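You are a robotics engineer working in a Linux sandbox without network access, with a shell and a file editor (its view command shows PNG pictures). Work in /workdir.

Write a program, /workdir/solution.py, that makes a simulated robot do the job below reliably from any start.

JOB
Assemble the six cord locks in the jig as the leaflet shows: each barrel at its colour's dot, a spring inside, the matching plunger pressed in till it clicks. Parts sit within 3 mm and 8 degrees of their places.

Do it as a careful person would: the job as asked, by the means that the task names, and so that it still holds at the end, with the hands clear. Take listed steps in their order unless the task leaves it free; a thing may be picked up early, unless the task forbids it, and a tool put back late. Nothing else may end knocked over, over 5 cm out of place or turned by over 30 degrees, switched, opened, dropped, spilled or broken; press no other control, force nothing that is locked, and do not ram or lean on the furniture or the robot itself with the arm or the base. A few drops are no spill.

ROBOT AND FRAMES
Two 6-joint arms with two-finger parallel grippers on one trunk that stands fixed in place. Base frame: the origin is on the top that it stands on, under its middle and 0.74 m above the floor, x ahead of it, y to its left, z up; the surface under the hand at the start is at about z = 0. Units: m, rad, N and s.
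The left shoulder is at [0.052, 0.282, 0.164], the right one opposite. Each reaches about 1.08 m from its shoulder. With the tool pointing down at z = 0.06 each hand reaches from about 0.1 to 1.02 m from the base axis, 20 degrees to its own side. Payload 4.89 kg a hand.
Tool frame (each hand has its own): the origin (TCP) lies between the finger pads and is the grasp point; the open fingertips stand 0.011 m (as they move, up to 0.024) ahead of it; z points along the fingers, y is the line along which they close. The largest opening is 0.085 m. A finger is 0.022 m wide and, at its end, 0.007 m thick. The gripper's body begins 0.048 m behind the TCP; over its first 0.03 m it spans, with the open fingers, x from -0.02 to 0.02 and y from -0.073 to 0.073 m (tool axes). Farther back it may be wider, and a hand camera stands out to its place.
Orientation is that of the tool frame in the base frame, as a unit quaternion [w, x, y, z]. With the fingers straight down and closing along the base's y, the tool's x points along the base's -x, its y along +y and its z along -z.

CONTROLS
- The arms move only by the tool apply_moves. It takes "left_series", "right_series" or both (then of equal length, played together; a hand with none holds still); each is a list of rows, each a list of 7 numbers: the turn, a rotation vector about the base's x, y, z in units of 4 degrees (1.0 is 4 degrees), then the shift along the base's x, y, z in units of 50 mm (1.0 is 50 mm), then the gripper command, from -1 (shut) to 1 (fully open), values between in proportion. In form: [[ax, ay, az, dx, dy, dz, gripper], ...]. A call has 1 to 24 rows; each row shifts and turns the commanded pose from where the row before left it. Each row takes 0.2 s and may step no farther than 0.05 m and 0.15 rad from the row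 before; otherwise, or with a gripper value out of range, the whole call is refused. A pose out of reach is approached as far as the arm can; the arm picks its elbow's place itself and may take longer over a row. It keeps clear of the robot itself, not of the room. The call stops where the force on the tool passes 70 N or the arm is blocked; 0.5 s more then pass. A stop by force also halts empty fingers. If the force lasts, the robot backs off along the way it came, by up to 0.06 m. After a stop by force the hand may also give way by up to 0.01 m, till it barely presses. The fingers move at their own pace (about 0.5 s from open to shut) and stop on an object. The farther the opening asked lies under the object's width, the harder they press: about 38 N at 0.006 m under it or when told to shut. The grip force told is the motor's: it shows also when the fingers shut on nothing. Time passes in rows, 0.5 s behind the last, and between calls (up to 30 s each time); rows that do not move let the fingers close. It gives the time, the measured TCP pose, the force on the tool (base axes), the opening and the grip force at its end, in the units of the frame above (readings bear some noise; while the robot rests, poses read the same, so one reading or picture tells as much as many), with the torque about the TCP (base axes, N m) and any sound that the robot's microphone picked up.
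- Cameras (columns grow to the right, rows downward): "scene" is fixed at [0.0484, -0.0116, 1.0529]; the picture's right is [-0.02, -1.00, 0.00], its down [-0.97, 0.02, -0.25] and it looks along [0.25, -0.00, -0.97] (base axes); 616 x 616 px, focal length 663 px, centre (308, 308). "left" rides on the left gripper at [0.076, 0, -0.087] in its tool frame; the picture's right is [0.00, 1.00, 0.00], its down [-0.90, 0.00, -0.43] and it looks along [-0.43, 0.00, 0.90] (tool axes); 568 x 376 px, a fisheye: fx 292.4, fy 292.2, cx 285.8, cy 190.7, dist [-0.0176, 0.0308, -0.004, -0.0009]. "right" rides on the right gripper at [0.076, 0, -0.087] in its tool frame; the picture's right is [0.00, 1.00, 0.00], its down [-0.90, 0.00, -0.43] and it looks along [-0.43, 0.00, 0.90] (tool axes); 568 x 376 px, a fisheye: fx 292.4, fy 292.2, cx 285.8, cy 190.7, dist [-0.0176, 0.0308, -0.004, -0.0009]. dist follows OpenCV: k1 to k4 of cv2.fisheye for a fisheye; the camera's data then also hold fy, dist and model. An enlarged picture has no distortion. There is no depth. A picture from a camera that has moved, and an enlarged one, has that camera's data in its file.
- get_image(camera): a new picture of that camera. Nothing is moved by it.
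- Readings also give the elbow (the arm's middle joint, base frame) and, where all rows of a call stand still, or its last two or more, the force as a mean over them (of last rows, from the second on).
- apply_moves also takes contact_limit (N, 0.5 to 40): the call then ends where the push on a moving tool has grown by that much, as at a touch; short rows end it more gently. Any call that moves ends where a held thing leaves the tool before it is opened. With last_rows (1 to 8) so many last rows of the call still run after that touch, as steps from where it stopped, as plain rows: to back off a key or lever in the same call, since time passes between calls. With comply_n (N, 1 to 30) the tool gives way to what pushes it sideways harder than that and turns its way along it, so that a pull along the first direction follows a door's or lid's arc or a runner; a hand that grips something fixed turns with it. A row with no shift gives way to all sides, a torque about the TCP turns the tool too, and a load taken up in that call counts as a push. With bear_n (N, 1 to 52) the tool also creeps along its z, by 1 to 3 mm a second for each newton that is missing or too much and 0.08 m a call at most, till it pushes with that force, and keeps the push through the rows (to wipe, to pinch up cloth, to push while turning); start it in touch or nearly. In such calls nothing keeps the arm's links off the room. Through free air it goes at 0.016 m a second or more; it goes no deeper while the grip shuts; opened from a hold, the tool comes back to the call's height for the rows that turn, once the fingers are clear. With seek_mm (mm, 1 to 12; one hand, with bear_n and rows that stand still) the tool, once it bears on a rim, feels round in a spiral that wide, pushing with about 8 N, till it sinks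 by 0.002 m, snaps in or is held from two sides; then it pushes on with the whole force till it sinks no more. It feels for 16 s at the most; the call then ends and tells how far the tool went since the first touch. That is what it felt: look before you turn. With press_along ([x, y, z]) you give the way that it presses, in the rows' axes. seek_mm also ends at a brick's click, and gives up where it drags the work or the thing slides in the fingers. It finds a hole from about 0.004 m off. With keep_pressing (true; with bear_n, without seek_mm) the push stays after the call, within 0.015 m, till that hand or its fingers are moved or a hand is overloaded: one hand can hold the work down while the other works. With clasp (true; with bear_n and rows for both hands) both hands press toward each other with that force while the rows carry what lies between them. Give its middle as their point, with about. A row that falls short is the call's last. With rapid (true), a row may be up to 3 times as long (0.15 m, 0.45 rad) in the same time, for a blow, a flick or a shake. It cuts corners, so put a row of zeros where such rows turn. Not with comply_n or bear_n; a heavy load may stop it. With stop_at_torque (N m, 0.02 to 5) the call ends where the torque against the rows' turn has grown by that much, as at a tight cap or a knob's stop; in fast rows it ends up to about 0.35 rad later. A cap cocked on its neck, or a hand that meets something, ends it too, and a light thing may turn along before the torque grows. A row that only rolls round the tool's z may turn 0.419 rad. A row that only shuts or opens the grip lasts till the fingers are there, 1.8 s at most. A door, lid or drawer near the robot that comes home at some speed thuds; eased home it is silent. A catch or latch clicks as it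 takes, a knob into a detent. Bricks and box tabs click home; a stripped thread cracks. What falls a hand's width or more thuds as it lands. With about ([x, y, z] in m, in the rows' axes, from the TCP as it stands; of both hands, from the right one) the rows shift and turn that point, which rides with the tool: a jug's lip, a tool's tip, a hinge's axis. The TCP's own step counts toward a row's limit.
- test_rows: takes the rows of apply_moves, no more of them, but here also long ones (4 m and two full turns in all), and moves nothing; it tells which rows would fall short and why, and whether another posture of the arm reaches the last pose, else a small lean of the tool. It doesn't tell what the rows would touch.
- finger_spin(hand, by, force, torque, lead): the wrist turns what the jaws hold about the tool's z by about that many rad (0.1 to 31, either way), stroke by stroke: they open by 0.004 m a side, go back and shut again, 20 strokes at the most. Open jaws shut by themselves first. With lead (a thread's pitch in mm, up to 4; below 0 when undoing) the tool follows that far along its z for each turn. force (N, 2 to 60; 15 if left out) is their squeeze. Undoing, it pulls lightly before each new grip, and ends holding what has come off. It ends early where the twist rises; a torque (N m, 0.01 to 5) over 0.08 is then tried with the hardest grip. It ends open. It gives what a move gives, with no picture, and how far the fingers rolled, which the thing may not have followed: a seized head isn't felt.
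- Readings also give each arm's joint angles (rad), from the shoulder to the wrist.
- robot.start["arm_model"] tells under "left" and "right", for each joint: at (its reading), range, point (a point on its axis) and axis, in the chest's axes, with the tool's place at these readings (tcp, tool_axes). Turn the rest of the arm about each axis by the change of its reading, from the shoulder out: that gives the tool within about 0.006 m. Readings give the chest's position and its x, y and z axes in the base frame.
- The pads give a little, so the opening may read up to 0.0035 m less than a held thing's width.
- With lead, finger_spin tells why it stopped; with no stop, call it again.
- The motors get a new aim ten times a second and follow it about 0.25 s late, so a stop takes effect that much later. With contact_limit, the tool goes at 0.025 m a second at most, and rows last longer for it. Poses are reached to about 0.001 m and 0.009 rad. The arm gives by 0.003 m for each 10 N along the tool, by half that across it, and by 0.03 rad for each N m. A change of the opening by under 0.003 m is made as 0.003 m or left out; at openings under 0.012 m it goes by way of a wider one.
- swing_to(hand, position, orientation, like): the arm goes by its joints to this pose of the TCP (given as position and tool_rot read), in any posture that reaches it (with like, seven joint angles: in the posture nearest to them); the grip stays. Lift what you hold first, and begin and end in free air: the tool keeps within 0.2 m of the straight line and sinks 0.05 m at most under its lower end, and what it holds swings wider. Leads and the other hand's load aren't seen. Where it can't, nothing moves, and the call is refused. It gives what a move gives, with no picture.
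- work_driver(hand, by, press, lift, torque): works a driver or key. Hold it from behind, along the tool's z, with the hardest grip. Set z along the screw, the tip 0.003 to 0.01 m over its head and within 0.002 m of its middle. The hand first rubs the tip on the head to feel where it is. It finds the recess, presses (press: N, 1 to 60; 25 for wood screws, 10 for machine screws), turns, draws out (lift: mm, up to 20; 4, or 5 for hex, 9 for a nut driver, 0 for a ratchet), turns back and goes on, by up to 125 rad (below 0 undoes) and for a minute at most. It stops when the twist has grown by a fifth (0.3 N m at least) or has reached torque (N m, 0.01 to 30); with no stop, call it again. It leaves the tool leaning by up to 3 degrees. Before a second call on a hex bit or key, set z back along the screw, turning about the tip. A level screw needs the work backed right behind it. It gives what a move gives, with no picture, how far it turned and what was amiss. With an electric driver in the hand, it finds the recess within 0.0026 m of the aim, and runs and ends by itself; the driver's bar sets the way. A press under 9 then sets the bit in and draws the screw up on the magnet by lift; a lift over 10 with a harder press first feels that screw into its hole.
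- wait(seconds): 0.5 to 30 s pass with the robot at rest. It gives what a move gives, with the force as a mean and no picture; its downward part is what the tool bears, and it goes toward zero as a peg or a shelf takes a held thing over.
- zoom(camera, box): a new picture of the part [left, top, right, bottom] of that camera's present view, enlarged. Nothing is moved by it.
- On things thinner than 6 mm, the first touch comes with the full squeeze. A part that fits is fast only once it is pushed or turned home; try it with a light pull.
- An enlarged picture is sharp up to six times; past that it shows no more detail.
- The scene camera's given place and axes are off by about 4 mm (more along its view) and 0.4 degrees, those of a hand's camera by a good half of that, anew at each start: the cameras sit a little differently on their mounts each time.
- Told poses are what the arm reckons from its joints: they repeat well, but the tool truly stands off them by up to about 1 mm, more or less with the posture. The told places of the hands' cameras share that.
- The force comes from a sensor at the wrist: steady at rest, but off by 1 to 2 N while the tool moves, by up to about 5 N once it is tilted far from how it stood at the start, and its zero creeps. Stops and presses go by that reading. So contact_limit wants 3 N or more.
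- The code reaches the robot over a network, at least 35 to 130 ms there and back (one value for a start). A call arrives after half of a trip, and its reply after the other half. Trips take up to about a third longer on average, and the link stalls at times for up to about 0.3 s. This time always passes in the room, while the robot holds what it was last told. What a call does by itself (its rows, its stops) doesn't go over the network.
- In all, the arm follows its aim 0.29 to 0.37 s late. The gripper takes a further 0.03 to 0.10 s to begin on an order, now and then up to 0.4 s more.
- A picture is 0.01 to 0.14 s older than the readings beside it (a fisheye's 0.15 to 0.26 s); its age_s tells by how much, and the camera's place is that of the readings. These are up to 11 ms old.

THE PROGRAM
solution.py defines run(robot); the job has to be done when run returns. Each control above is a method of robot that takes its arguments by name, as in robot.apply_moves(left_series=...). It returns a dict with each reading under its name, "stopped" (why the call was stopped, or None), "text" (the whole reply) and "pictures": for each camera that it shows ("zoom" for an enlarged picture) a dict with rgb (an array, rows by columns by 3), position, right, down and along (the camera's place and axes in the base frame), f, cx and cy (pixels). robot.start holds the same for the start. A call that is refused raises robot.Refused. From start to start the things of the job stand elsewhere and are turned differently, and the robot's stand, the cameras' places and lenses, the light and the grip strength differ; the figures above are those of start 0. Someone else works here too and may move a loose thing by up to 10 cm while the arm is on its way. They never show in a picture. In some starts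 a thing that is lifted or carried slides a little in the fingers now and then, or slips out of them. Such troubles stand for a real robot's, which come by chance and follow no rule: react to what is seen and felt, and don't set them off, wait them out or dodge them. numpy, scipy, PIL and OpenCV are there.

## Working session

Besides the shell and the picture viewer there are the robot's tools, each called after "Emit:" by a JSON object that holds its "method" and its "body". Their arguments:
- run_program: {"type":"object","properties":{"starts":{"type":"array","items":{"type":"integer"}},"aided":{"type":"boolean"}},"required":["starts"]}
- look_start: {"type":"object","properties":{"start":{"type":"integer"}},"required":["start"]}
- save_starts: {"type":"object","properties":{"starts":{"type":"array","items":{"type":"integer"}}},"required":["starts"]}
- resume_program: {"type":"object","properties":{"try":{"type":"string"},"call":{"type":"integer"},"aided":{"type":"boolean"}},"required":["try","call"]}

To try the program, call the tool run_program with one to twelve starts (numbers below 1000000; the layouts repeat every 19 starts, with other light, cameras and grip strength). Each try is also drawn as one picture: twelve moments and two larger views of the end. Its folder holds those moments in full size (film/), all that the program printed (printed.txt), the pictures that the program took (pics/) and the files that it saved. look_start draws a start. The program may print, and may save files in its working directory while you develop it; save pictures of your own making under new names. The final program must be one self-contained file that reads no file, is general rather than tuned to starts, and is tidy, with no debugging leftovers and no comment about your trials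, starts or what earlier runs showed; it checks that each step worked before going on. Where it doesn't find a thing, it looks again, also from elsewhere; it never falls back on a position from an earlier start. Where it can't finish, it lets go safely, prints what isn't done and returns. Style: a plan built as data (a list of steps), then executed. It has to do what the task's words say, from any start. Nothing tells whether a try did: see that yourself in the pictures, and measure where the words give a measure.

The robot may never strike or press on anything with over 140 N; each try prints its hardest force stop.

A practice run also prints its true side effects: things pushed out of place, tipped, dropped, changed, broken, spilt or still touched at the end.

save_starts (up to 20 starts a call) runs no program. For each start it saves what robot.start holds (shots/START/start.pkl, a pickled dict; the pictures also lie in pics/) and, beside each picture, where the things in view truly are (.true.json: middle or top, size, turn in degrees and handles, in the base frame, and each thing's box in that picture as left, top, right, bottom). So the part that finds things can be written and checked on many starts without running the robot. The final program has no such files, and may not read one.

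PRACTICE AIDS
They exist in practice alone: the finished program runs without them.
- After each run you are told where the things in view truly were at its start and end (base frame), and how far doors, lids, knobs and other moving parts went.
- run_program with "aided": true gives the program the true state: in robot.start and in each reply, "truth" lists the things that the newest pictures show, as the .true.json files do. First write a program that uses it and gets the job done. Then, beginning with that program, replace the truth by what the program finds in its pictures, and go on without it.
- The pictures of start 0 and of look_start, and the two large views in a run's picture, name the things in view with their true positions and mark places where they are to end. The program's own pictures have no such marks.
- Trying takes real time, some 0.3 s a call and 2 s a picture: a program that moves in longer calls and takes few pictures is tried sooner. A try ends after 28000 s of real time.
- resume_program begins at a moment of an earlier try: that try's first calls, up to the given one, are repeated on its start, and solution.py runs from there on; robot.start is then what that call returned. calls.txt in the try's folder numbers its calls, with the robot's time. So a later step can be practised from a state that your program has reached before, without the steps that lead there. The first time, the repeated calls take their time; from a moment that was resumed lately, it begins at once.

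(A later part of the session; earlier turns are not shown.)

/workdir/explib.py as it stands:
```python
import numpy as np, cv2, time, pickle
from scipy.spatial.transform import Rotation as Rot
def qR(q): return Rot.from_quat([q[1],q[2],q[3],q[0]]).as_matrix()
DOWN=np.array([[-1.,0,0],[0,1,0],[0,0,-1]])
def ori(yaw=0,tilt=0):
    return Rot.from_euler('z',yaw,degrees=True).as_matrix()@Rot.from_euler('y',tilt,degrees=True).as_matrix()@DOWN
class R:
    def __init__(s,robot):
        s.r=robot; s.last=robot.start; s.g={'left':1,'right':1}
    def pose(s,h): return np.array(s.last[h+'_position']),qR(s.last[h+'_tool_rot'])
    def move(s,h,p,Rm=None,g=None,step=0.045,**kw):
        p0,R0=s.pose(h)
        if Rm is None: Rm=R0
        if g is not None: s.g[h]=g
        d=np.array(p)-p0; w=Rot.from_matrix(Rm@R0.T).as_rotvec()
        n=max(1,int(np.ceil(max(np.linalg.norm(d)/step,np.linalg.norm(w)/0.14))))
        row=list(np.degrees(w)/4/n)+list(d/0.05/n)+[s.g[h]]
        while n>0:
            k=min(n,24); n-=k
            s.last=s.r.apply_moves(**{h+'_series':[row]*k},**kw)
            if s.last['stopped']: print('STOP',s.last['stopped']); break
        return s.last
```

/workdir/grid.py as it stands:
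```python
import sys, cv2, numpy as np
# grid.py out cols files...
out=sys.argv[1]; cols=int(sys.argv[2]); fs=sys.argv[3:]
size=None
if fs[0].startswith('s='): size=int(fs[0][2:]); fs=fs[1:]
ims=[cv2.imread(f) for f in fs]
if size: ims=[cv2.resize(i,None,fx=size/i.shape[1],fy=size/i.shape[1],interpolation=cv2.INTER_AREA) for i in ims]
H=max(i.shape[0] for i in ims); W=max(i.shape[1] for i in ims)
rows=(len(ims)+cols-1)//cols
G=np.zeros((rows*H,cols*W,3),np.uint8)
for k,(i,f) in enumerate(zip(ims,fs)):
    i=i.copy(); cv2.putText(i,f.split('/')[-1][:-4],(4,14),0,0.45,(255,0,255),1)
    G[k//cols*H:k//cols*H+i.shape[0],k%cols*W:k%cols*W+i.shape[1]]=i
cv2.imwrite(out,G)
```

View /workdir/v/a.png

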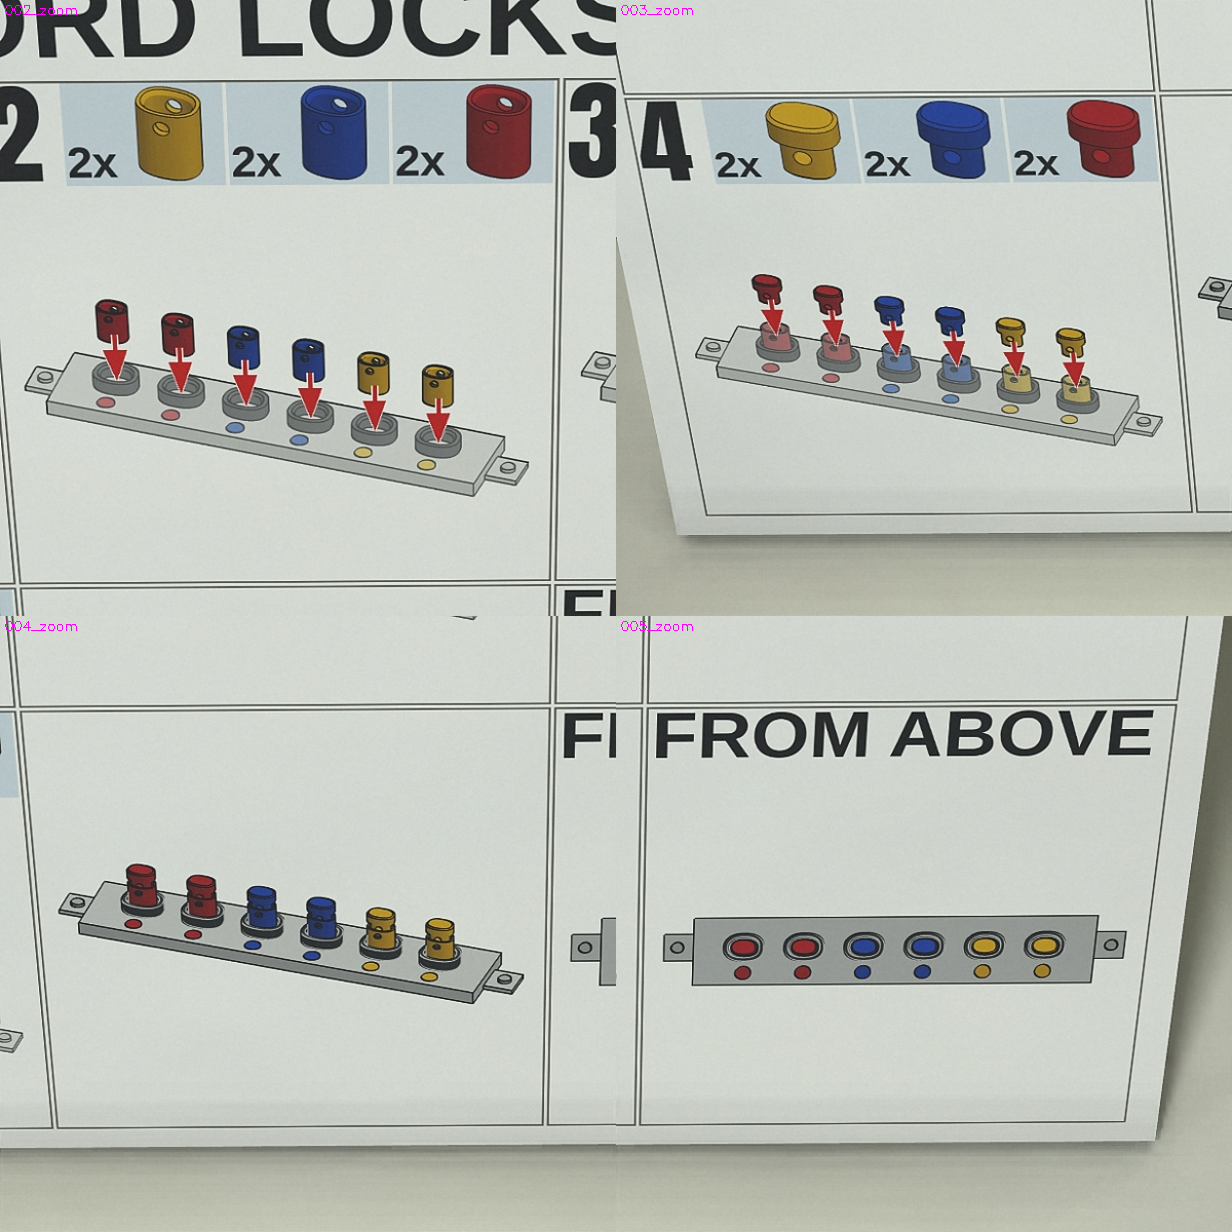

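View /workdir/v/b.png

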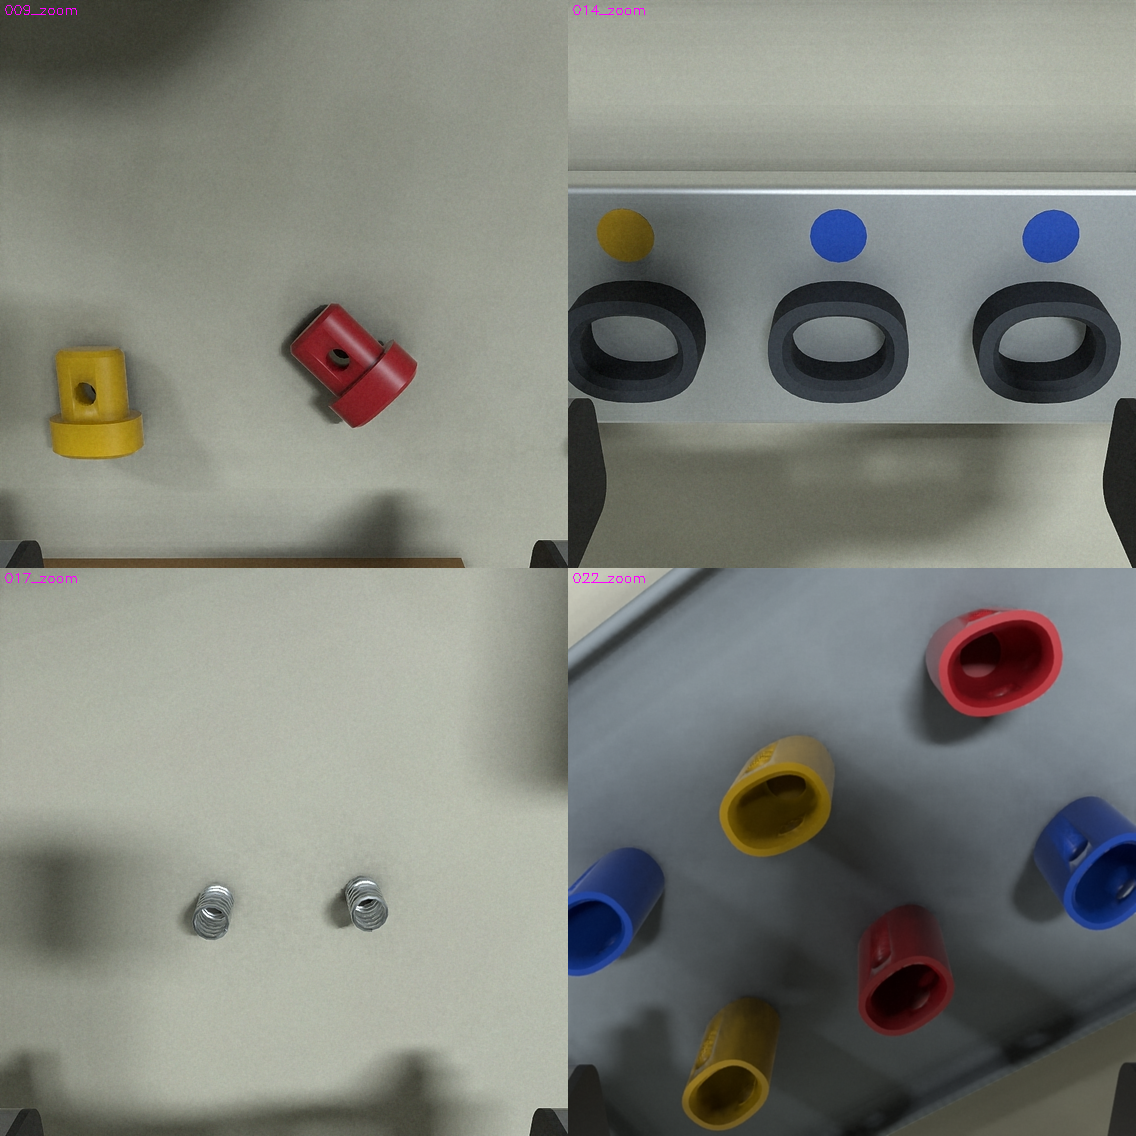

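View /workdir/v/c.png

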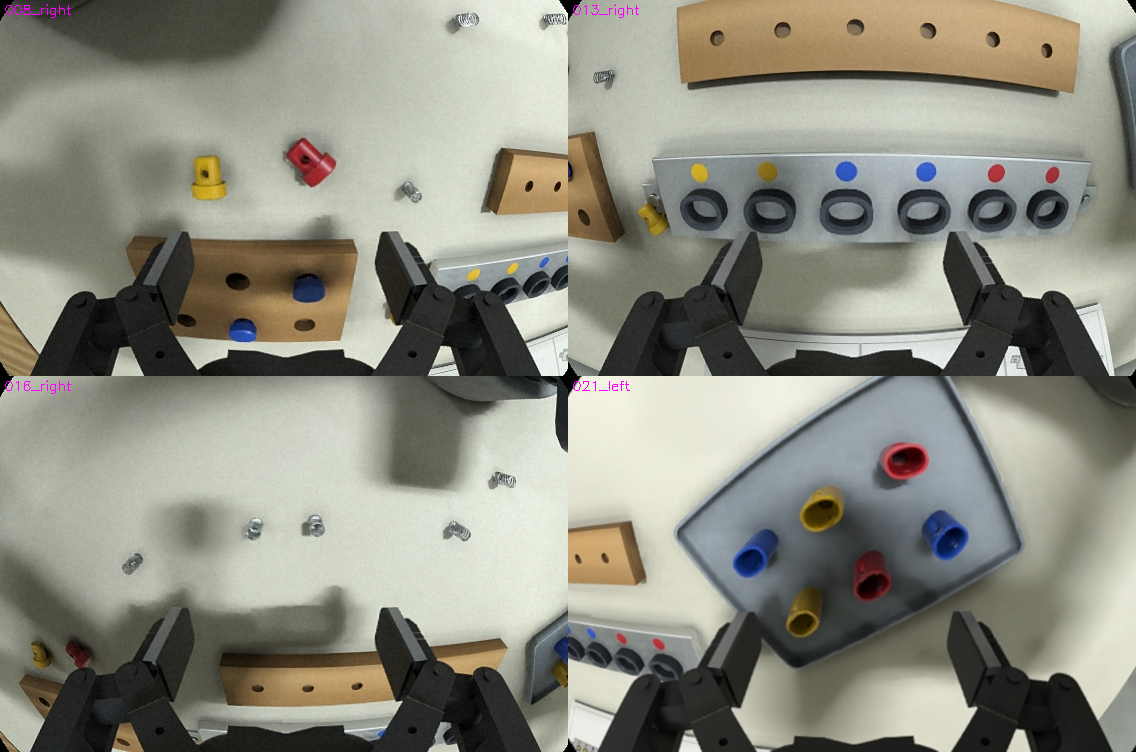

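```bash
cd /workdir; cat explib.py > solution.py; cat >> solution.py <<'E'
def rows(r,h,pts):
    p0,R0=r.pose(h); out=[]
    for p,Rm in pts:
        out.append(list(np.degrees(Rot.from_matrix(Rm@R0.T).as_rotvec())/4)+list((np.array(p)-p0)/0.05)+[0.])
        p0,R0=np.array(p),Rm
    return out
def run(robot):
    r=R(robot)
    def t(h,pts):
        t0=time.time()
        try:
            a=robot.test_rows(**{h+'_series':rows(r,h,pts)})
            print(h,[np.round(p,3).tolist() for p,_ in pts][-1],round(time.time()-t0,2),a['text'])
        except robot.Refused as e: print('refused',e)
    r.move('right',[0.35,-0.1,0.28])
    for p in [(0.19,0.361),(0.228,0.443),(0.209,0.402),(0.269,0.424),(0.25,0.383)]:
        for yaw in (0,90):
            t('right',[([0.3,0.1,0.2],ori(yaw)),([*p,0.12],ori(yaw)),([*p,0.035],ori(yaw))])
    for yaw in (0,60,90,120,170,-60,-90):
        t('right',[([0.3,0.0,0.2],ori(yaw)),([0.093,0,0.12],ori(yaw)),([0.093,0,0.03],ori(yaw))])
    for p in [(0.19,0.361),(0.25,0.383)]:
        for yaw in (0,90,170,-90):
            t('left',[([0.3,0.7,0.3],ori(0)),([0.35,0.4,0.25],ori(yaw)),([*p,0.12],ori(yaw)),([*p,0.035],ori(yaw))])
    a=robot.test_rows(right_series=[[0,0,0,0,0,-0.5,1]]); print({k:v for k,v in a.items()})
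E
```

```text
(no output)
```

Emit:
{"method": "run_program", "body": {"starts": [14]}}

```text
start 14: the program ran to its end; ended at 6 s after 27 calls; force stops 0; side effects: none; picture: runs/004_start14/film.png
truly, at the start (base frame, m): red barrel middle [0.25, 0.383, 0.018], turned -106.0 degrees; small spring middle [0.212, 0.179, 0.017], turned -89.0 degrees; red barrel middle [0.228, 0.443, 0.018], turned -128.0 degrees; blue barrel middle [0.19, 0.361, 0.018], turned -111.0 degrees; small spring middle [0.148, -0.016, 0.008], turned -90.0 degrees; blue barrel middle [0.269, 0.424, 0.018], turned -94.0 degrees; yellow barrel middle [0.209, 0.402, 0.018], turned -120.0 degrees; small spring middle [0.167, 0.062, 0.008], turned -49.0 degrees; yellow barrel middle [0.231, 0.342, 0.018], turned -103.0 degrees; red plunger middle [0.108, -0.125, 0.007], turned 129.0 degrees; red plunger middle [0.308, -0.265, 0.017], turned -90.0 degrees; blue plunger middle [0.239, -0.073, 0.007], turned 131.0 degrees; blue plunger middle [0.394, -0.069, 0.007], turned 145.0 degrees; yellow plunger middle [0.143, -0.161, 0.007], turned 14.0 degrees; yellow plunger middle [0.4, 0.011, 0.007], turned -14.0 degrees; leaflet middle [0.542, 0.069, 0.133], turned -92.0 degrees
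truly, at the end (base frame, m): red barrel middle [0.25, 0.383, 0.018], turned -106.0 degrees; small spring middle [0.212, 0.179, 0.017], turned -89.0 degrees; red barrel middle [0.228, 0.443, 0.018], turned -128.0 degrees; small spring middle [0.114, 0.213, 0.008], turned 38.0 degrees; blue barrel middle [0.19, 0.361, 0.018], turned -111.0 degrees; small spring middle [0.148, -0.016, 0.008], turned -90.0 degrees; blue barrel middle [0.269, 0.424, 0.018], turned -94.0 degrees; small spring middle [0.119, 0.055, 0.008], turned 112.0 degrees; yellow barrel middle [0.209, 0.402, 0.018], turned -120.0 degrees; small spring middle [0.167, 0.062, 0.008], turned -49.0 degrees; yellow barrel middle [0.231, 0.342, 0.018], turned -103.0 degrees; small spring middle [0.109, -0.012, 0.008], turned 70.0 degrees; red plunger middle [0.108, -0.125, 0.007], turned 129.0 degrees; red plunger middle [0.308, -0.265, 0.017], turned -90.0 degrees; blue plunger middle [0.239, -0.073, 0.007], turned 131.0 degrees; blue plunger middle [0.394, -0.069, 0.007], turned 145.0 degrees
o clear posture reaches the last pose from here)
right [0.093, 0.0, 0.03] 0.15 every row is in reach
right [0.093, 0.0, 0.03] 0.17 right hand would fall short: row 3 (row 3: the arm would meet the robot's body; short by 0.031 m and 0.0 rad; no clear posture reaches the last pose from here)
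right [0.093, 0.0, 0.03] 0.17 right hand would fall short: row 3 (row 3: the arm would meet the robot's body; short by 0.038 m and 0.0 rad; no clear posture reaches the last pose from here)
left [0.19, 0.361, 0.035] 0.19 left hand would fall short: row 3, 4 (row 3: the arm would meet the robot's body; short by 0.058 m and 0.0 rad; no clear posture reaches the last pose from here)
left [0.19, 0.361, 0.035] 0.19 left hand would fall short: row 3, 4 (row 3: the arm would meet the robot's body; short by 0.079 m and 0.0 rad; no clear posture reaches the last pose from here)
left [0.19, 0.361, 0.035] 0.21 left hand would fall short: row 3, 4 (row 3: the arm would meet the robot's body; short by 0.064 m and 0.0 rad; no clear posture reaches the last pose from here; it does with the tool turned by [0.524, -0.087, 0.0] rad about the base axes)
left [0.19, 0.361, 0.035] 0.19 left hand would fall short: row 3, 4 (row 3: the arm would meet the robot's body; short by 0.079 m and 0.0 rad; no clear posture reaches the last pose from here)
left [0.25, 0.383, 0.035] 0.16 left hand would fall short: row 3, 4 (row 3: the arm would meet the robot's body; short by 0.006 m and 0.0 rad; no clear posture reaches the last pose from here; it does with the tool turned by [0.0, 0.262, 0.0] rad about the base axes)
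left [0.25, 0.383, 0.035] 0.16 left hand would fall short: row 3, 4 (row 3: the arm would meet the robot's body; short by 0.019 m and 0.0 rad; no clear posture reaches the last pose from here; it does with the tool turned by [-0.192, 0.192, 0.0] rad about the base axes)
left [0.25, 0.383, 0.035] 0.42 left hand would fall short: row 4 (row 4: the arm would meet the robot's body; short by 0.04 m and 0.0 rad; no clear posture reaches the last pose from here; it does with the tool turned by [0.262, -0.052, 0.0] rad about the base axes)
left [0.25, 0.383, 0.035] 0.2 left hand would fall short: row 3, 4 (row 3: the arm would meet the robot's body; short by 0.018 m and 0.0 rad; no clear posture reaches the last pose from here; it does with the tool turned by [0.0, 0.262, 0.0] rad about the base axes)
{'stopped': None, 'text': 'every row is in reach', 'every row is in reach': '', 'pictures': {}}
```

```bash
cd /workdir; head -17 runs/004_start14/printed.txt | sed 's/hand would fall short//; s/no clear posture reaches the last pose from here/NCP/'
```

```text
right [0.19, 0.361, 0.035] 0.2 right : row 2, 3 (row 2: the arm would meet the other arm; short by 0.155 m and 0.0 rad; NCP)
right [0.19, 0.361, 0.035] 0.2 right : row 2, 3 (row 2: the arm would meet the other arm; short by 0.133 m and 0.0 rad; NCP)
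right [0.228, 0.443, 0.035] 0.2 right : row 2, 3 (row 2: the arm would meet the other arm; short by 0.211 m and 0.0 rad; NCP)
right [0.228, 0.443, 0.035] 0.21 right : row 2, 3 (row 2: the arm would meet the other arm; short by 0.19 m and 0.0 rad; NCP)
right [0.209, 0.402, 0.035] 0.2 right : row 2, 3 (row 2: the arm would meet the other arm; short by 0.183 m and 0.0 rad; NCP)
right [0.209, 0.402, 0.035] 0.2 right : row 2, 3 (row 2: the arm would meet the other arm; short by 0.163 m and 0.0 rad; NCP)
right [0.269, 0.424, 0.035] 0.19 right : row 2, 3 (row 2: the arm would meet the other arm; short by 0.162 m and 0.0 rad; NCP)
right [0.269, 0.424, 0.035] 0.2 right : row 2, 3 (row 2: the arm would meet the other arm; short by 0.154 m and 0.0 rad; NCP)
right [0.25, 0.383, 0.035] 0.19 right : row 2, 3 (row 2: the arm would meet the other arm; short by 0.143 m and 0.0 rad; NCP)
right [0.25, 0.383, 0.035] 0.19 right : row 2, 3 (row 2: the arm would meet the other arm; short by 0.126 m and 0.0 rad; NCP)
right [0.093, 0.0, 0.03] 0.14 right : row 3 (row 3: the arm would meet the robot's body; short by 0.06 m and 0.0 rad; NCP; it does with the tool turned by [-0.192, 0.192, 0.0] rad about the base axes)
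right [0.093, 0.0, 0.03] 0.16 right : row 3 (row 3: the arm would meet the robot's body; short by 0.031 m and 0.0 rad; NCP)
right [0.093, 0.0, 0.03] 0.17 right : row 3 (row 3: the arm would meet the robot's body; short by 0.039 m and 0.0 rad; NCP)
right [0.093, 0.0, 0.03] 0.17 right : row 3 (row 3: the arm would meet the robot's body; short by 0.031 m and 0.0 rad; NCP)
right [0.093, 0.0, 0.03] 0.15 every row is in reach
right [0.093, 0.0, 0.03] 0.17 right : row 3 (row 3: the arm would meet the robot's body; short by 0.031 m and 0.0 rad; NCP)
right [0.093, 0.0, 0.03] 0.17 right : row 3 (row 3: the arm would meet the robot's body; short by 0.038 m and 0.0 rad; NCP)
```

View /workdir/runs/004_start14/film.png

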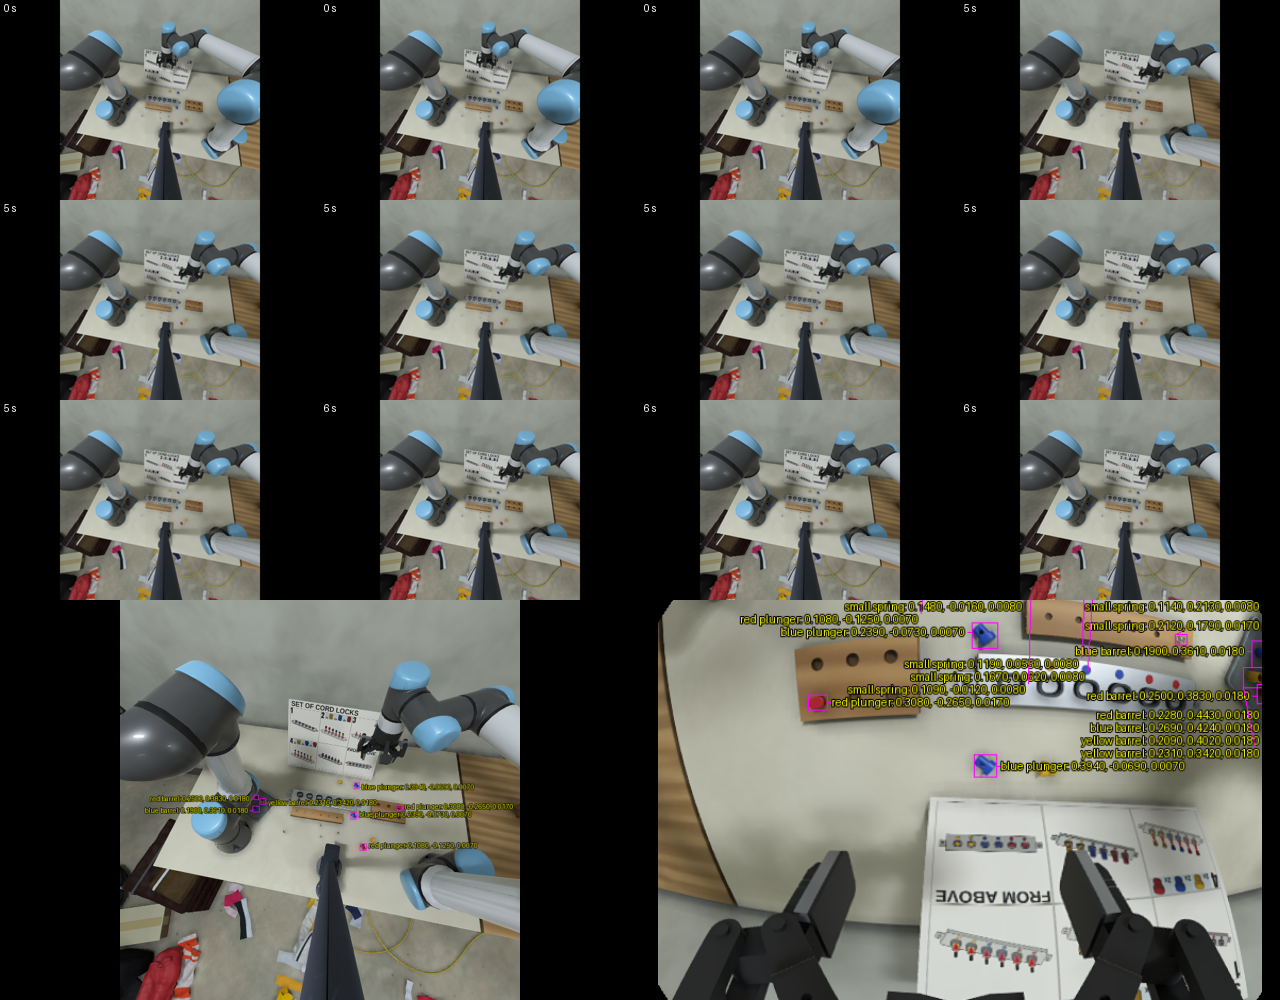

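```bash
cd /workdir; cat >> explib.py <<'E'
LOG=[]
def shot(r,cam,box=None,tag=''):
    a=r.r.zoom(camera=cam,box=list(box)) if box is not None else r.r.get_image(camera=cam)
    p=a['pictures']['zoom' if box is not None else cam]
    LOG.append(dict(tag=tag,cam=cam,pic=p,read={k:v for k,v in r.last.items() if k not in('pictures','text')}))
    return p
def settle(r,t=0.8): r.last=r.r.wait(seconds=t); return r.last
def grip(r,h,w):
    r.g[h]=w/0.085*2-1
    r.last=r.r.apply_moves(**{h+'_series':[[0,0,0,0,0,0,r.g[h]]]}); return settle(r)
def proj(p,X):
    d=np.array(X)-p['position']; c=np.array([d@p['right'],d@p['down'],d@p['along']])
    if p.get('model')=='fisheye':
        rr=np.hypot(c[0],c[1]); th=np.arctan2(rr,c[2]); k=p['dist']; t=th*(1+k[0]*th**2+k[1]*th**4+k[2]*th**6+k[3]*th**8)
        return np.array([p['cx']+p['f']*t*c[0]/rr,p['cy']+p['fy']*t*c[1]/rr])
    return np.array([p['cx']+p['f']*c[0]/c[2],p['cy']+p['f']*c[1]/c[2]])
def handcam(r,h):
    p,Rm=r.pose(h); c=dict(r.r.start['pictures'][h]); p0=np.array(r.r.start[h+'_position']); R0=qR(r.r.start[h+'_tool_rot'])
    D=Rm@R0.T
    c['position']=p+D@(c['position']-p0)
    for k in('right','down','along'): c[k]=D@c[k]
    return c
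def zoomat(r,cam,X,half,tag=''):
    c=r.r.start['pictures']['scene'] if cam=='scene' else handcam(r,cam)
    u=proj(c,X); H,W=c['rgb'].shape[:2]
    u=np.clip(u,[half,half],[W-half,H-half])
    return shot(r,cam,[int(u[0]-half),int(u[1]-half),int(u[0]+half),int(u[1]+half)],tag)
def save(): pickle.dump(LOG,open('log.pkl','wb'))
E
cat explib.py > solution.py; cat >> solution.py <<'E'
def run(robot):
    r=R(robot)
    def pr(t): print(t,r.last['t'],r.last['right_position'],r.last['right_tool_rot'],r.last['right_finger_gap'],r.last['right_force'])
    r.move('left',[0.35,0.55,0.3]); 
    r.move('right',[0.3,-0.1,0.3]); pr('m'); settle(r); pr('s'); settle(r); pr('s')
    # gripper seen from the side
    r.move('right',[0.30,-0.05,0.15],ori(0)); settle(r); pr('side')
    for w in (0.085,0.03,0.0):
        grip(r,'right',w); pr('grip')
        if w==0.03: zoomat(r,'scene',[0.30,-0.05,0.21],110,f'side0_{w}')
    r.move('right',[0.30,-0.05,0.15],ori(-110+180)); settle(r)
    for w in (0.085,0.03,0.0):
        grip(r,'right',w); zoomat(r,'scene',[0.30,-0.05,0.21],110,f'side90_{w}')
    r.move('right',[0.42,-0.4,0.15],ori(0)); settle(r)
    r.move('right',[0.48,-0.42,0.10],ori(0)); settle(r)
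    for w in (0.085,0.05,0.03,0.015,0.0):
        grip(r,'right',w); pr('grip')
        if w>0.04:
            shot(r,'right',[146,140,426,376],f'fing_{w}')
        else: shot(r,'right',[216,180,356,320],f'fing_{w}')
    shot(r,'scene',None,'scene')
    save()
E
```

```text
(no output)
```

Emit:
{"method": "run_program", "body": {"starts": [15], "aided": true}}

```text
start 15: the program ran to its end; ended at 51 s after 44 calls; force stops 0; side effects: none; picture: runs/005_start15/film.png
truly, at the start (base frame, m): red barrel middle [0.396, 0.375, 0.018], turned -87.0 degrees; small spring middle [0.156, 0.174, 0.008], turned 178.0 degrees; red barrel middle [0.355, 0.424, 0.018], turned -109.0 degrees; small spring middle [0.136, 0.009, 0.008], turned -89.0 degrees; blue barrel middle [0.348, 0.334, 0.018], turned -92.0 degrees; small spring middle [0.294, 0.135, 0.008], turned -37.0 degrees; blue barrel middle [0.4, 0.42, 0.018], turned -75.0 degrees; small spring middle [0.14, 0.071, 0.008], turned 54.0 degrees; yellow barrel middle [0.351, 0.379, 0.018], turned -101.0 degrees; small spring middle [0.18, -0.061, 0.008], turned -161.0 degrees; yellow barrel middle [0.393, 0.33, 0.018], turned -84.0 degrees; small spring middle [0.114, 0.061, 0.008], turned 16.0 degrees; red plunger middle [0.259, -0.231, 0.017], turned -98.0 degrees; red plunger middle [0.518, -0.207, 0.007], turned -112.0 degrees; blue plunger middle [0.322, -0.092, 0.008], turned 76.0 degrees; blue plunger middle [0.454, -0.214, 0.007], turned 164.0 degrees
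truly, at the end (base frame, m): red barrel middle [0.396, 0.375, 0.018], turned -87.0 degrees; red barrel middle [0.355, 0.424, 0.018], turned -109.0 degrees; blue barrel middle [0.348, 0.334, 0.018], turned -92.0 degrees; small spring middle [0.294, 0.135, 0.008], turned -37.0 degrees; blue barrel middle [0.4, 0.42, 0.018], turned -75.0 degrees; yellow barrel middle [0.351, 0.379, 0.018], turned -101.0 degrees; yellow barrel middle [0.393, 0.33, 0.018], turned -84.0 degrees; red plunger middle [0.259, -0.231, 0.017], turned -98.0 degrees; red plunger middle [0.518, -0.207, 0.007], turned -112.0 degrees; blue plunger middle [0.322, -0.092, 0.008], turned 76.0 degrees; blue plunger middle [0.454, -0.214, 0.007], turned 164.0 degrees; yellow plunger middle [0.253, -0.275, 0.017], turned -98.0 degrees; yellow plunger middle [0.403, -0.047, 0.007], turned 120.0 degrees; plunger holder middle [0.282, -0.234, 0.008], turned -98.0 degrees; barrel tray middle [0.374, 0.377, 0.006], turned -95.0 degrees
m 3.6 [0.3003, -0.0999, 0.2993] [0.002, 0.0, 1.0, 0.002] 0.0853 [0.1, -0.2, 0.4]
s 5.0 [0.3006, -0.0997, 0.2994] [0.0, 0.0, 1.0, 0.0] 0.0853 [0.1, -0.2, 0.0]
s 6.5 [0.3005, -0.0997, 0.2994] [0.0, 0.0, 1.0, 0.0] 0.0853 [-0.1, -0.4, -0.1]
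side 9.4 [0.2997, -0.051, 0.1505] [0.0, 0.0, 1.0, 0.0] 0.0853 [0.1, -0.1, 0.0]
grip 11.8 [0.2997, -0.051, 0.1505] [0.0, 0.0, 1.0, 0.0] 0.0853 [0.0, -0.1, -0.1]
grip 14.6 [0.2997, -0.051, 0.1505] [0.0, 0.0, 1.0, 0.0] 0.03 [-0.1, -0.2, -0.2]
grip 17.2 [0.2997, -0.051, 0.1505] [0.0, 0.0, 1.0, 0.0] 0.0 [0.1, 0.1, -0.2]
grip 39.7 [0.4798, -0.4194, 0.1003] [0.0, -0.002, 1.0, 0.0] 0.0853 [-0.2, -0.2, -0.2]
grip 42.6 [0.4798, -0.4194, 0.1003] [0.0, -0.002, 1.0, 0.0] 0.0504 [-0.1, -0.3, -0.1]
grip 45.4 [0.4798, -0.4194, 0.1003] [0.0, -0.002, 1.0, 0.0] 0.0304 [-0.2, -0.3, -0.1]
grip 48.4 [0.4798, -0.4194, 0.1003] [0.0, -0.002, 1.0, 0.0] 0.0151 [-0.2, -0.1, 0.1]
grip 51.0 [0.4798, -0.4194, 0.1003] [0.0, -0.002, 1.0, 0.0] 0.0 [-0.2, -0.1, 0.0]
```

```bash
cd /workdir; P=runs/005_start15/pics; ls $P | grep png; F=($(ls $P/*zoom.png)); python3 grid.py v/a.png 2 ${F[@]:0:4}; python3 grid.py v/b.png 2 ${F[4]} ${F[6]} ${F[7]} ${F[8]}
```

```text
000_left.png
000_right.png
000_scene.png
013_zoom.png
022_zoom.png
026_zoom.png
029_zoom.png
038_zoom.png
041_zoom.png
045_zoom.png
048_zoom.png
052_zoom.png
053_scene.png
```

View /workdir/v/a.png

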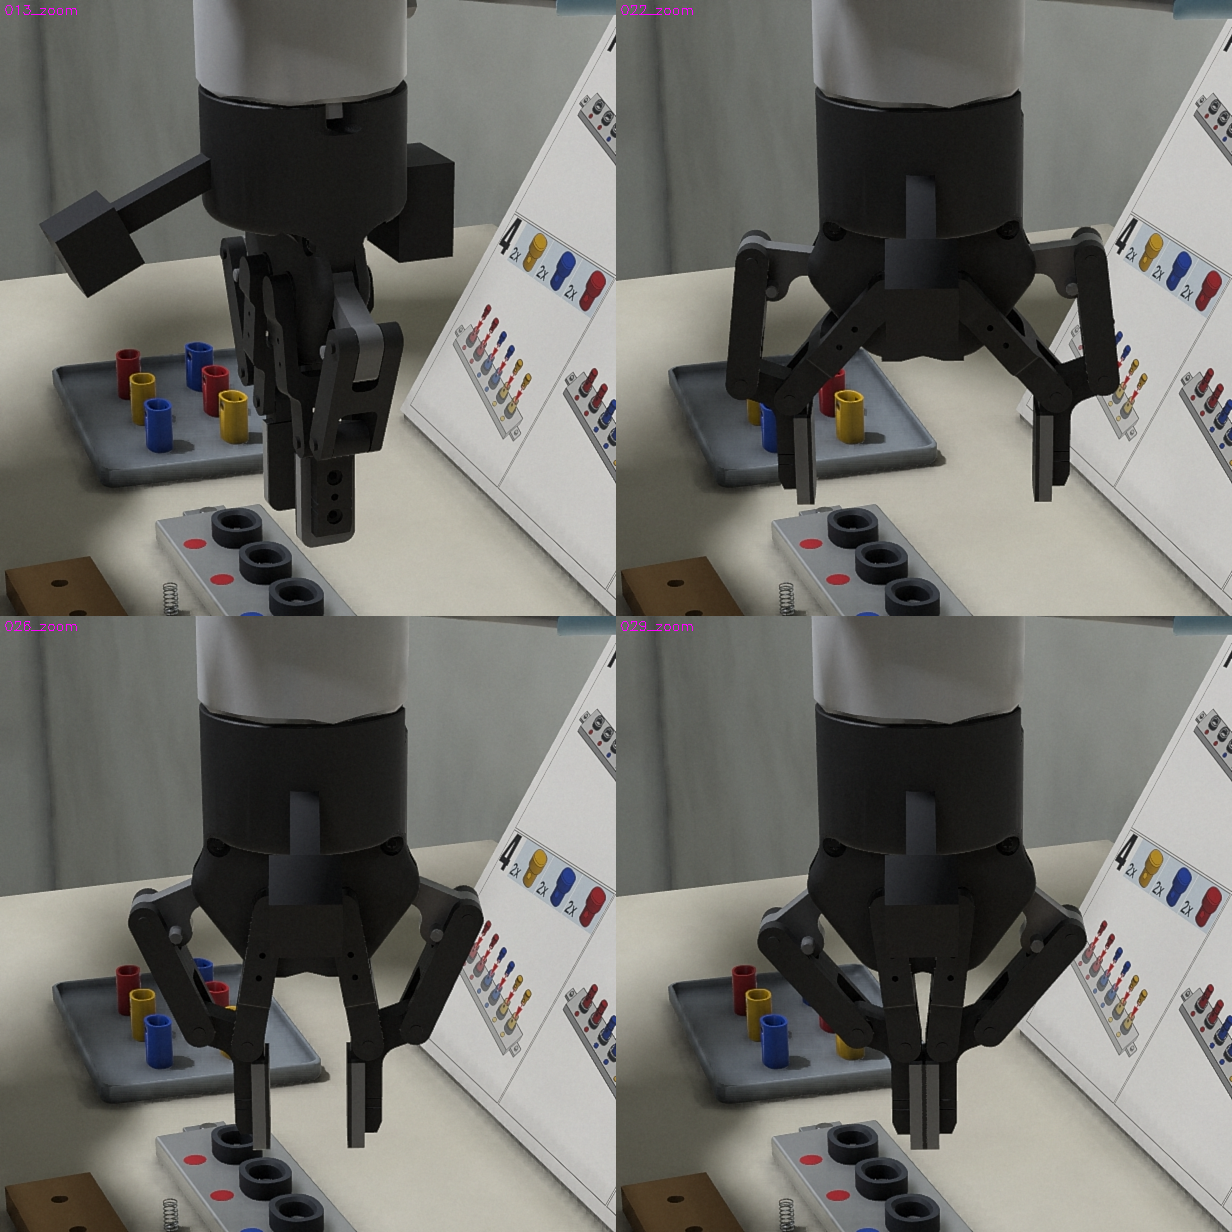

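View /workdir/v/b.png

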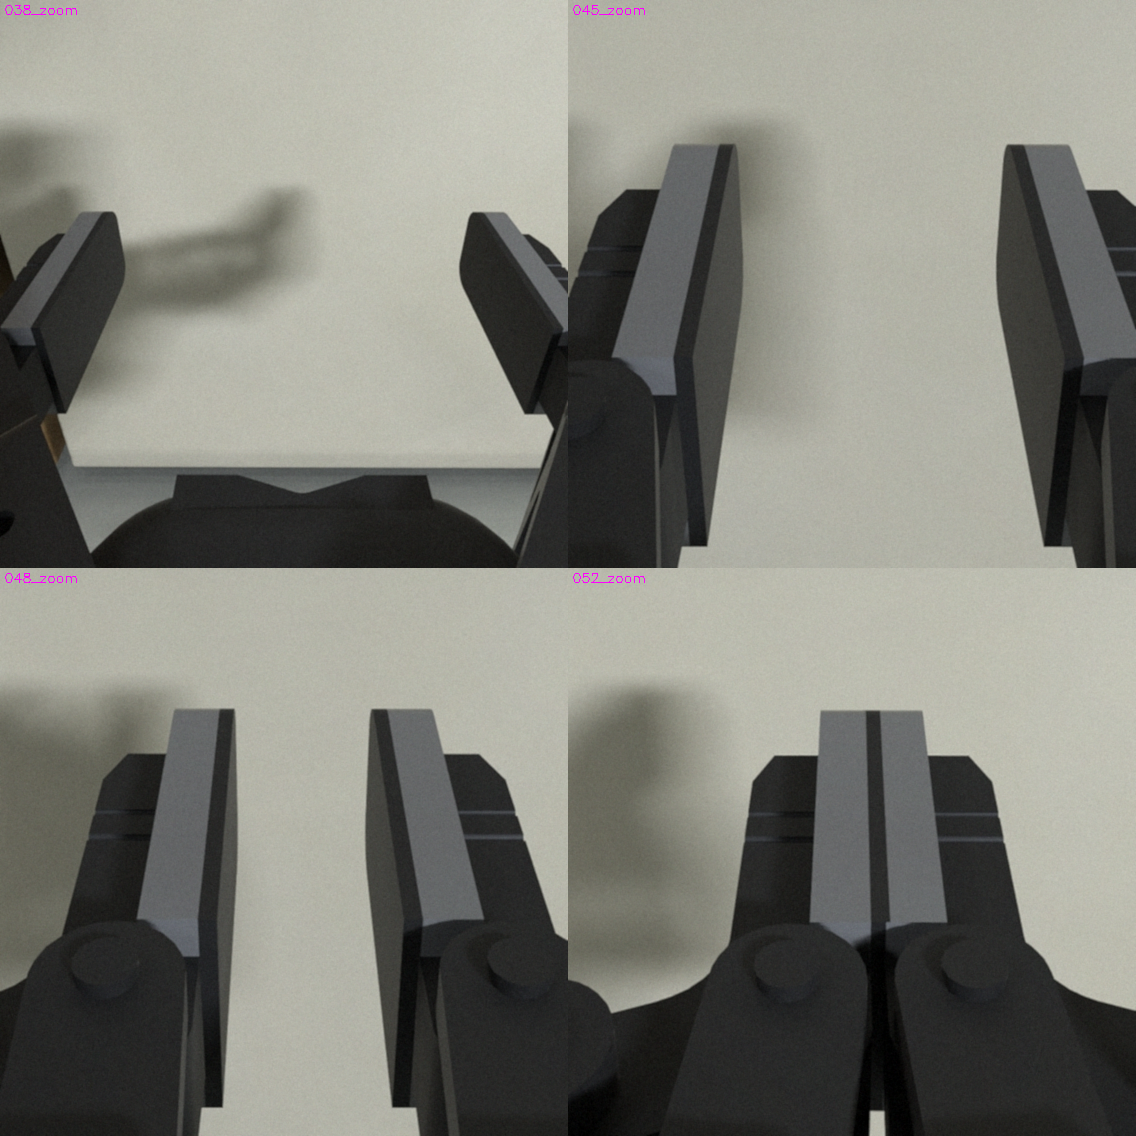

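```bash
cd /workdir; cat explib.py > solution.py; cat >> solution.py <<'E'
def run(robot):
    r=R(robot)
    def pr(t): print(t,r.last['t'],r.last['right_position'],r.last['right_tool_rot'],r.last['right_finger_gap'],r.last['right_force'])
    r.move('left',[0.35,0.55,0.3]); 
    r.move('right',[0.3,0.0,0.3])
    r.move('right',[0.31,0.04,0.12]); settle(r); pr('a')
    for d in ([0.3,0,0],[0.3,0,0],[0.3,0,0],[-0.3,0,0],[-0.3,0,0],[0,0.2,0],[0,0.2,0],[0,-0.2,0],[0,0,0.5],[0,0,-0.5],[1,0,0],[-1,0,0],[0,0,0],[0,0,0],[0,0,-20],[0,0,20]):
        r.last=robot.apply_moves(right_series=[[0,0,0,*(np.array(d)/50),1]]); pr(d); settle(r,0.5); pr('   ')
    J=np.array([0.315,0.04,0.01])
    for yaw,z in ((0,0.12),(90,0.12),(0,0.2),(-90,0.12),(-160,0.12)):
        if yaw==-160: r.move('right',[0.31,0.04,z],ori(-120))
        r.move('right',[0.31,0.04,z],ori(yaw)); settle(r); pr('jig')
        zoomat(r,'right',J,150 if z<0.15 else 120,'jig')
        if yaw in(0,-90) and z<0.15: 
            r.move('right',[0.31,0.04,0.05],ori(yaw)); settle(r)
            zoomat(r,'right',J,70,'ring')
            r.move('right',[0.31,0.04,z],ori(yaw))
    r.move('right',[0.31,0.04,0.12],ori(-80))
    r.move('right',[0.31,0.04,0.12],ori(0))
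    for tag,X in (('lying',[0.454,-0.214,0.007]),('rack',[0.259,-0.231,0.017]),('spring',[0.18,-0.061,0.008])):
        X=np.array(X)
        for yaw,off in ((0,0.076),(0,-0.01),(80,-0.01)):
            Rm=ori(yaw); p=X-off*Rm[:,0]; p[2]=0.05
            if tag=='lying' and off>0: Rm=ori(-150); p=X-off*Rm[:,0]; p[2]=0.05
            if tag=='spring' and off>0: p[2]=0.06
            q=r.pose('right')[0]; q[2]=0.09
            r.move('right',q); r.move('right',[*p[:2],0.09],ori(0)); r.move('right',[*p[:2],0.09],Rm); r.move('right',p,Rm); settle(r); pr(tag)
            zoomat(r,'right',X,48,tag)
    r.move('right',r.pose('right')[0]+[0,0,0.1]);r.move('right',[0.3,-0.3,0.3],ori(0))
    X=np.array([0.348,0.334,0.018])
    r.move('left',[0.35,0.35,0.2]); 
    for yaw,off in ((0,0.076),(0,-0.01),(-80,-0.01)):
        Rm=ori(yaw); p=X-off*Rm[:,0]; p[2]=0.06
        r.move('left',p,Rm); settle(r); zoomat(r,'left',X,52,'barrel')
    r.move('left',[0.4,0.55,0.1],ori(0)); settle(r)
    shot(r,'left',[146,140,426,376],'fing_0.085')
    save()
E
```

```text
(no output)
```

Emit:
{"method": "run_program", "body": {"starts": [15], "aided": true}}

```text
start 15: the program ran to its end; ended at 160 s after 131 calls; force stops 0; side effects: none; picture: runs/006_start15/film.png
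truly, at the start (base frame, m): red barrel middle [0.396, 0.375, 0.018], turned -87.0 degrees; small spring middle [0.156, 0.174, 0.008], turned 178.0 degrees; red barrel middle [0.355, 0.424, 0.018], turned -109.0 degrees; small spring middle [0.136, 0.009, 0.008], turned -89.0 degrees; blue barrel middle [0.348, 0.334, 0.018], turned -92.0 degrees; small spring middle [0.294, 0.135, 0.008], turned -37.0 degrees; blue barrel middle [0.4, 0.42, 0.018], turned -75.0 degrees; small spring middle [0.14, 0.071, 0.008], turned 54.0 degrees; yellow barrel middle [0.351, 0.379, 0.018], turned -101.0 degrees; small spring middle [0.18, -0.061, 0.008], turned -161.0 degrees; yellow barrel middle [0.393, 0.33, 0.018], turned -84.0 degrees; small spring middle [0.114, 0.061, 0.008], turned 16.0 degrees; red plunger middle [0.259, -0.231, 0.017], turned -98.0 degrees; red plunger middle [0.518, -0.207, 0.007], turned -112.0 degrees; blue plunger middle [0.322, -0.092, 0.008], turned 76.0 degrees; blue plunger middle [0.454, -0.214, 0.007], turned 164.0 degrees
truly, at the end (base frame, m): red barrel middle [0.396, 0.375, 0.018], turned -87.0 degrees; small spring middle [0.156, 0.174, 0.008], turned 178.0 degrees; red barrel middle [0.355, 0.424, 0.018], turned -109.0 degrees; small spring middle [0.136, 0.009, 0.008], turned -89.0 degrees; blue barrel middle [0.348, 0.334, 0.018], turned -92.0 degrees; small spring middle [0.294, 0.135, 0.008], turned -37.0 degrees; blue barrel middle [0.4, 0.42, 0.018], turned -75.0 degrees; small spring middle [0.14, 0.071, 0.008], turned 54.0 degrees; yellow barrel middle [0.351, 0.379, 0.018], turned -101.0 degrees; small spring middle [0.18, -0.061, 0.008], turned -161.0 degrees; yellow barrel middle [0.393, 0.33, 0.018], turned -84.0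 degrees; small spring middle [0.114, 0.061, 0.008], turned 16.0 degrees; red plunger middle [0.259, -0.231, 0.017], turned -98.0 degrees; red plunger middle [0.518, -0.207, 0.007], turned -112.0 degrees; blue plunger middle [0.322, -0.092, 0.008], turned 76.0 degrees; blue plunger middle [0.454, -0.214, 0.007], turned 164.0 degrees
 1.0, 0.0] 0.0853 [0.1, -0.5, 0.0]
    25.5 [0.3105, 0.0411, 0.1202] [0.0, 0.0, 1.0, 0.0] 0.0853 [-0.1, -0.4, -0.1]
[0, 0, -0.5] 26.4 [0.3106, 0.0411, 0.1202] [0.0, 0.0, 1.0, 0.0] 0.0853 [0.1, -0.3, -0.2]
    27.5 [0.3105, 0.0411, 0.1202] [0.0, 0.0, 1.0, 0.0] 0.0853 [-0.1, -0.3, -0.1]
[1, 0, 0] 28.5 [0.3114, 0.0407, 0.1193] [0.0, 0.0, 1.0, 0.0] 0.0853 [0.0, -0.2, 0.0]
    29.6 [0.3114, 0.0408, 0.1193] [0.0, 0.0, 1.0, 0.0] 0.0853 [-0.2, -0.4, -0.2]
[-1, 0, 0] 30.5 [0.3104, 0.0411, 0.1201] [0.0, 0.0, 1.0, 0.0] 0.0853 [-0.2, -0.6, 0.1]
    31.6 [0.3104, 0.041, 0.12] [0.0, 0.0, 1.0, 0.0] 0.0853 [-0.2, -0.4, 0.1]
[0, 0, 0] 32.5 [0.3104, 0.041, 0.12] [0.0, 0.0, 1.0, 0.0] 0.0853 [-0.2, -0.4, 0.0]
    33.8 [0.3104, 0.041, 0.12] [0.0, 0.0, 1.0, 0.0] 0.0853 [-0.3, -0.5, -0.2]
[0, 0, 0] 34.7 [0.3104, 0.041, 0.12] [0.0, 0.0, 1.0, 0.0] 0.0853 [-0.3, -0.4, 0.0]
    35.8 [0.3104, 0.041, 0.12] [0.0, 0.0, 1.0, 0.0] 0.0853 [-0.2, -0.3, 0.1]
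[0, 0, -20] 36.8 [0.3103, 0.0403, 0.0996] [0.0, 0.0, 1.0, 0.0] 0.0853 [-0.2, -0.2, 0.3]
    37.9 [0.3103, 0.0404, 0.0995] [0.0, 0.0, 1.0, 0.0] 0.0853 [0.1, -0.3, 0.0]
[0, 0, 20] 38.8 [0.3101, 0.0401, 0.1199] [0.0, 0.0, 1.0, 0.0] 0.0853 [0.0, 0.0, -0.3]
    40.0 [0.3103, 0.0402, 0.1197] [0.0, 0.0, 1.0, 0.0] 0.0853 [-0.2, 0.0, -0.3]
jig 42.3 [0.3102, 0.0402, 0.1197] [0.0, 0.0, 1.0, 0.0] 0.0853 [-0.1, 0.2, -0.3]
jig 50.8 [0.3102, 0.0402, 0.1198] [0.001, 0.707, -0.707, -0.001] 0.0853 [-0.1, -0.2, 0.1]
jig 55.5 [0.3103, 0.0406, 0.2005] [0.001, 0.002, 1.0, -0.001] 0.0853 [0.1, -0.1, -0.3]
jig 60.2 [0.3104, 0.0407, 0.1197] [-0.001, 0.705, 0.709, -0.002] 0.0853 [0.0, 0.1, -0.2]
jig 68.3 [0.3118, 0.0389, 0.1189] [-0.001, 0.902, 0.431, -0.001] 0.0853 [0.1, -0.2, 0.1]
lying 83.3 [0.3873, -0.2526, 0.0503] [0.0, 0.966, 0.259, -0.001] 0.0853 [-0.1, -0.3, 0.2]
lying 92.3 [0.443, -0.2141, 0.0506] [0.0, 0.002, 1.0, -0.002] 0.0853 [0.3, -0.2, -0.1]
lying 99.6 [0.4516, -0.2243, 0.0497] [0.001, -0.644, 0.765, 0.001] 0.0853 [-0.1, 0.1, 0.5]
rack 106.7 [0.335, -0.2307, 0.0502] [0.001, -0.002, 1.0, 0.0] 0.0853 [0.0, 0.0, 0.2]
rack 112.3 [0.2482, -0.231, 0.0504] [0.001, -0.002, 1.0, 0.0] 0.0853 [-0.1, -0.1, 0.3]
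rack 119.3 [0.2569, -0.2405, 0.0497] [0.002, -0.641, 0.767, 0.0] 0.0853 [-0.4, 0.2, 0.0]
spring 126.5 [0.2559, -0.0619, 0.0601] [-0.001, 0.003, 1.0, 0.0] 0.0853 [-0.3, 0.1, 0.4]
spring 132.0 [0.1708, -0.061, 0.0506] [-0.001, 0.003, 1.0, 0.0] 0.0853 [-0.2, -0.1, 0.4]
spring 139.1 [0.1777, -0.0707, 0.0508] [0.0, -0.643, 0.765, 0.0] 0.0853 [0.0, 0.1, 0.4]
```

```bash
cd /workdir; head -21 runs/006_start15/printed.txt | grep -v '^\[' | cut -c1-45;  P=runs/006_start15/pics; F=($(ls $P/*zoom.png)); echo ${#F[@]}; python3 grid.py v/a.png 3 s=400 ${F[@]:0:9}; python3 grid.py v/b.png 3 s=400 ${F[@]:9:10}
```

```text
a 6.7 [0.31, 0.0402, 0.1195] [0.0, 0.0, 1.0, 
    8.8 [0.31, 0.0403, 0.1195] [0.0, 0.0, 1.0
    10.9 [0.31, 0.0403, 0.1195] [0.0, 0.0, 1.
    12.9 [0.3112, 0.0406, 0.1194] [0.0, 0.0, 
    15.1 [0.3112, 0.0406, 0.1194] [0.0, 0.0, 
    17.2 [0.3101, 0.0401, 0.1191] [0.0, 0.0, 
    19.3 [0.3101, 0.0401, 0.1191] [0.0, 0.0, 
    21.4 [0.3103, 0.0411, 0.1192] [0.0, 0.0, 
    23.4 [0.3103, 0.0411, 0.1192] [0.0, 0.0, 
    25.5 [0.3105, 0.0411, 0.1202] [0.0, 0.0, 
    27.5 [0.3105, 0.0411, 0.1202] [0.0, 0.0, 
20
```

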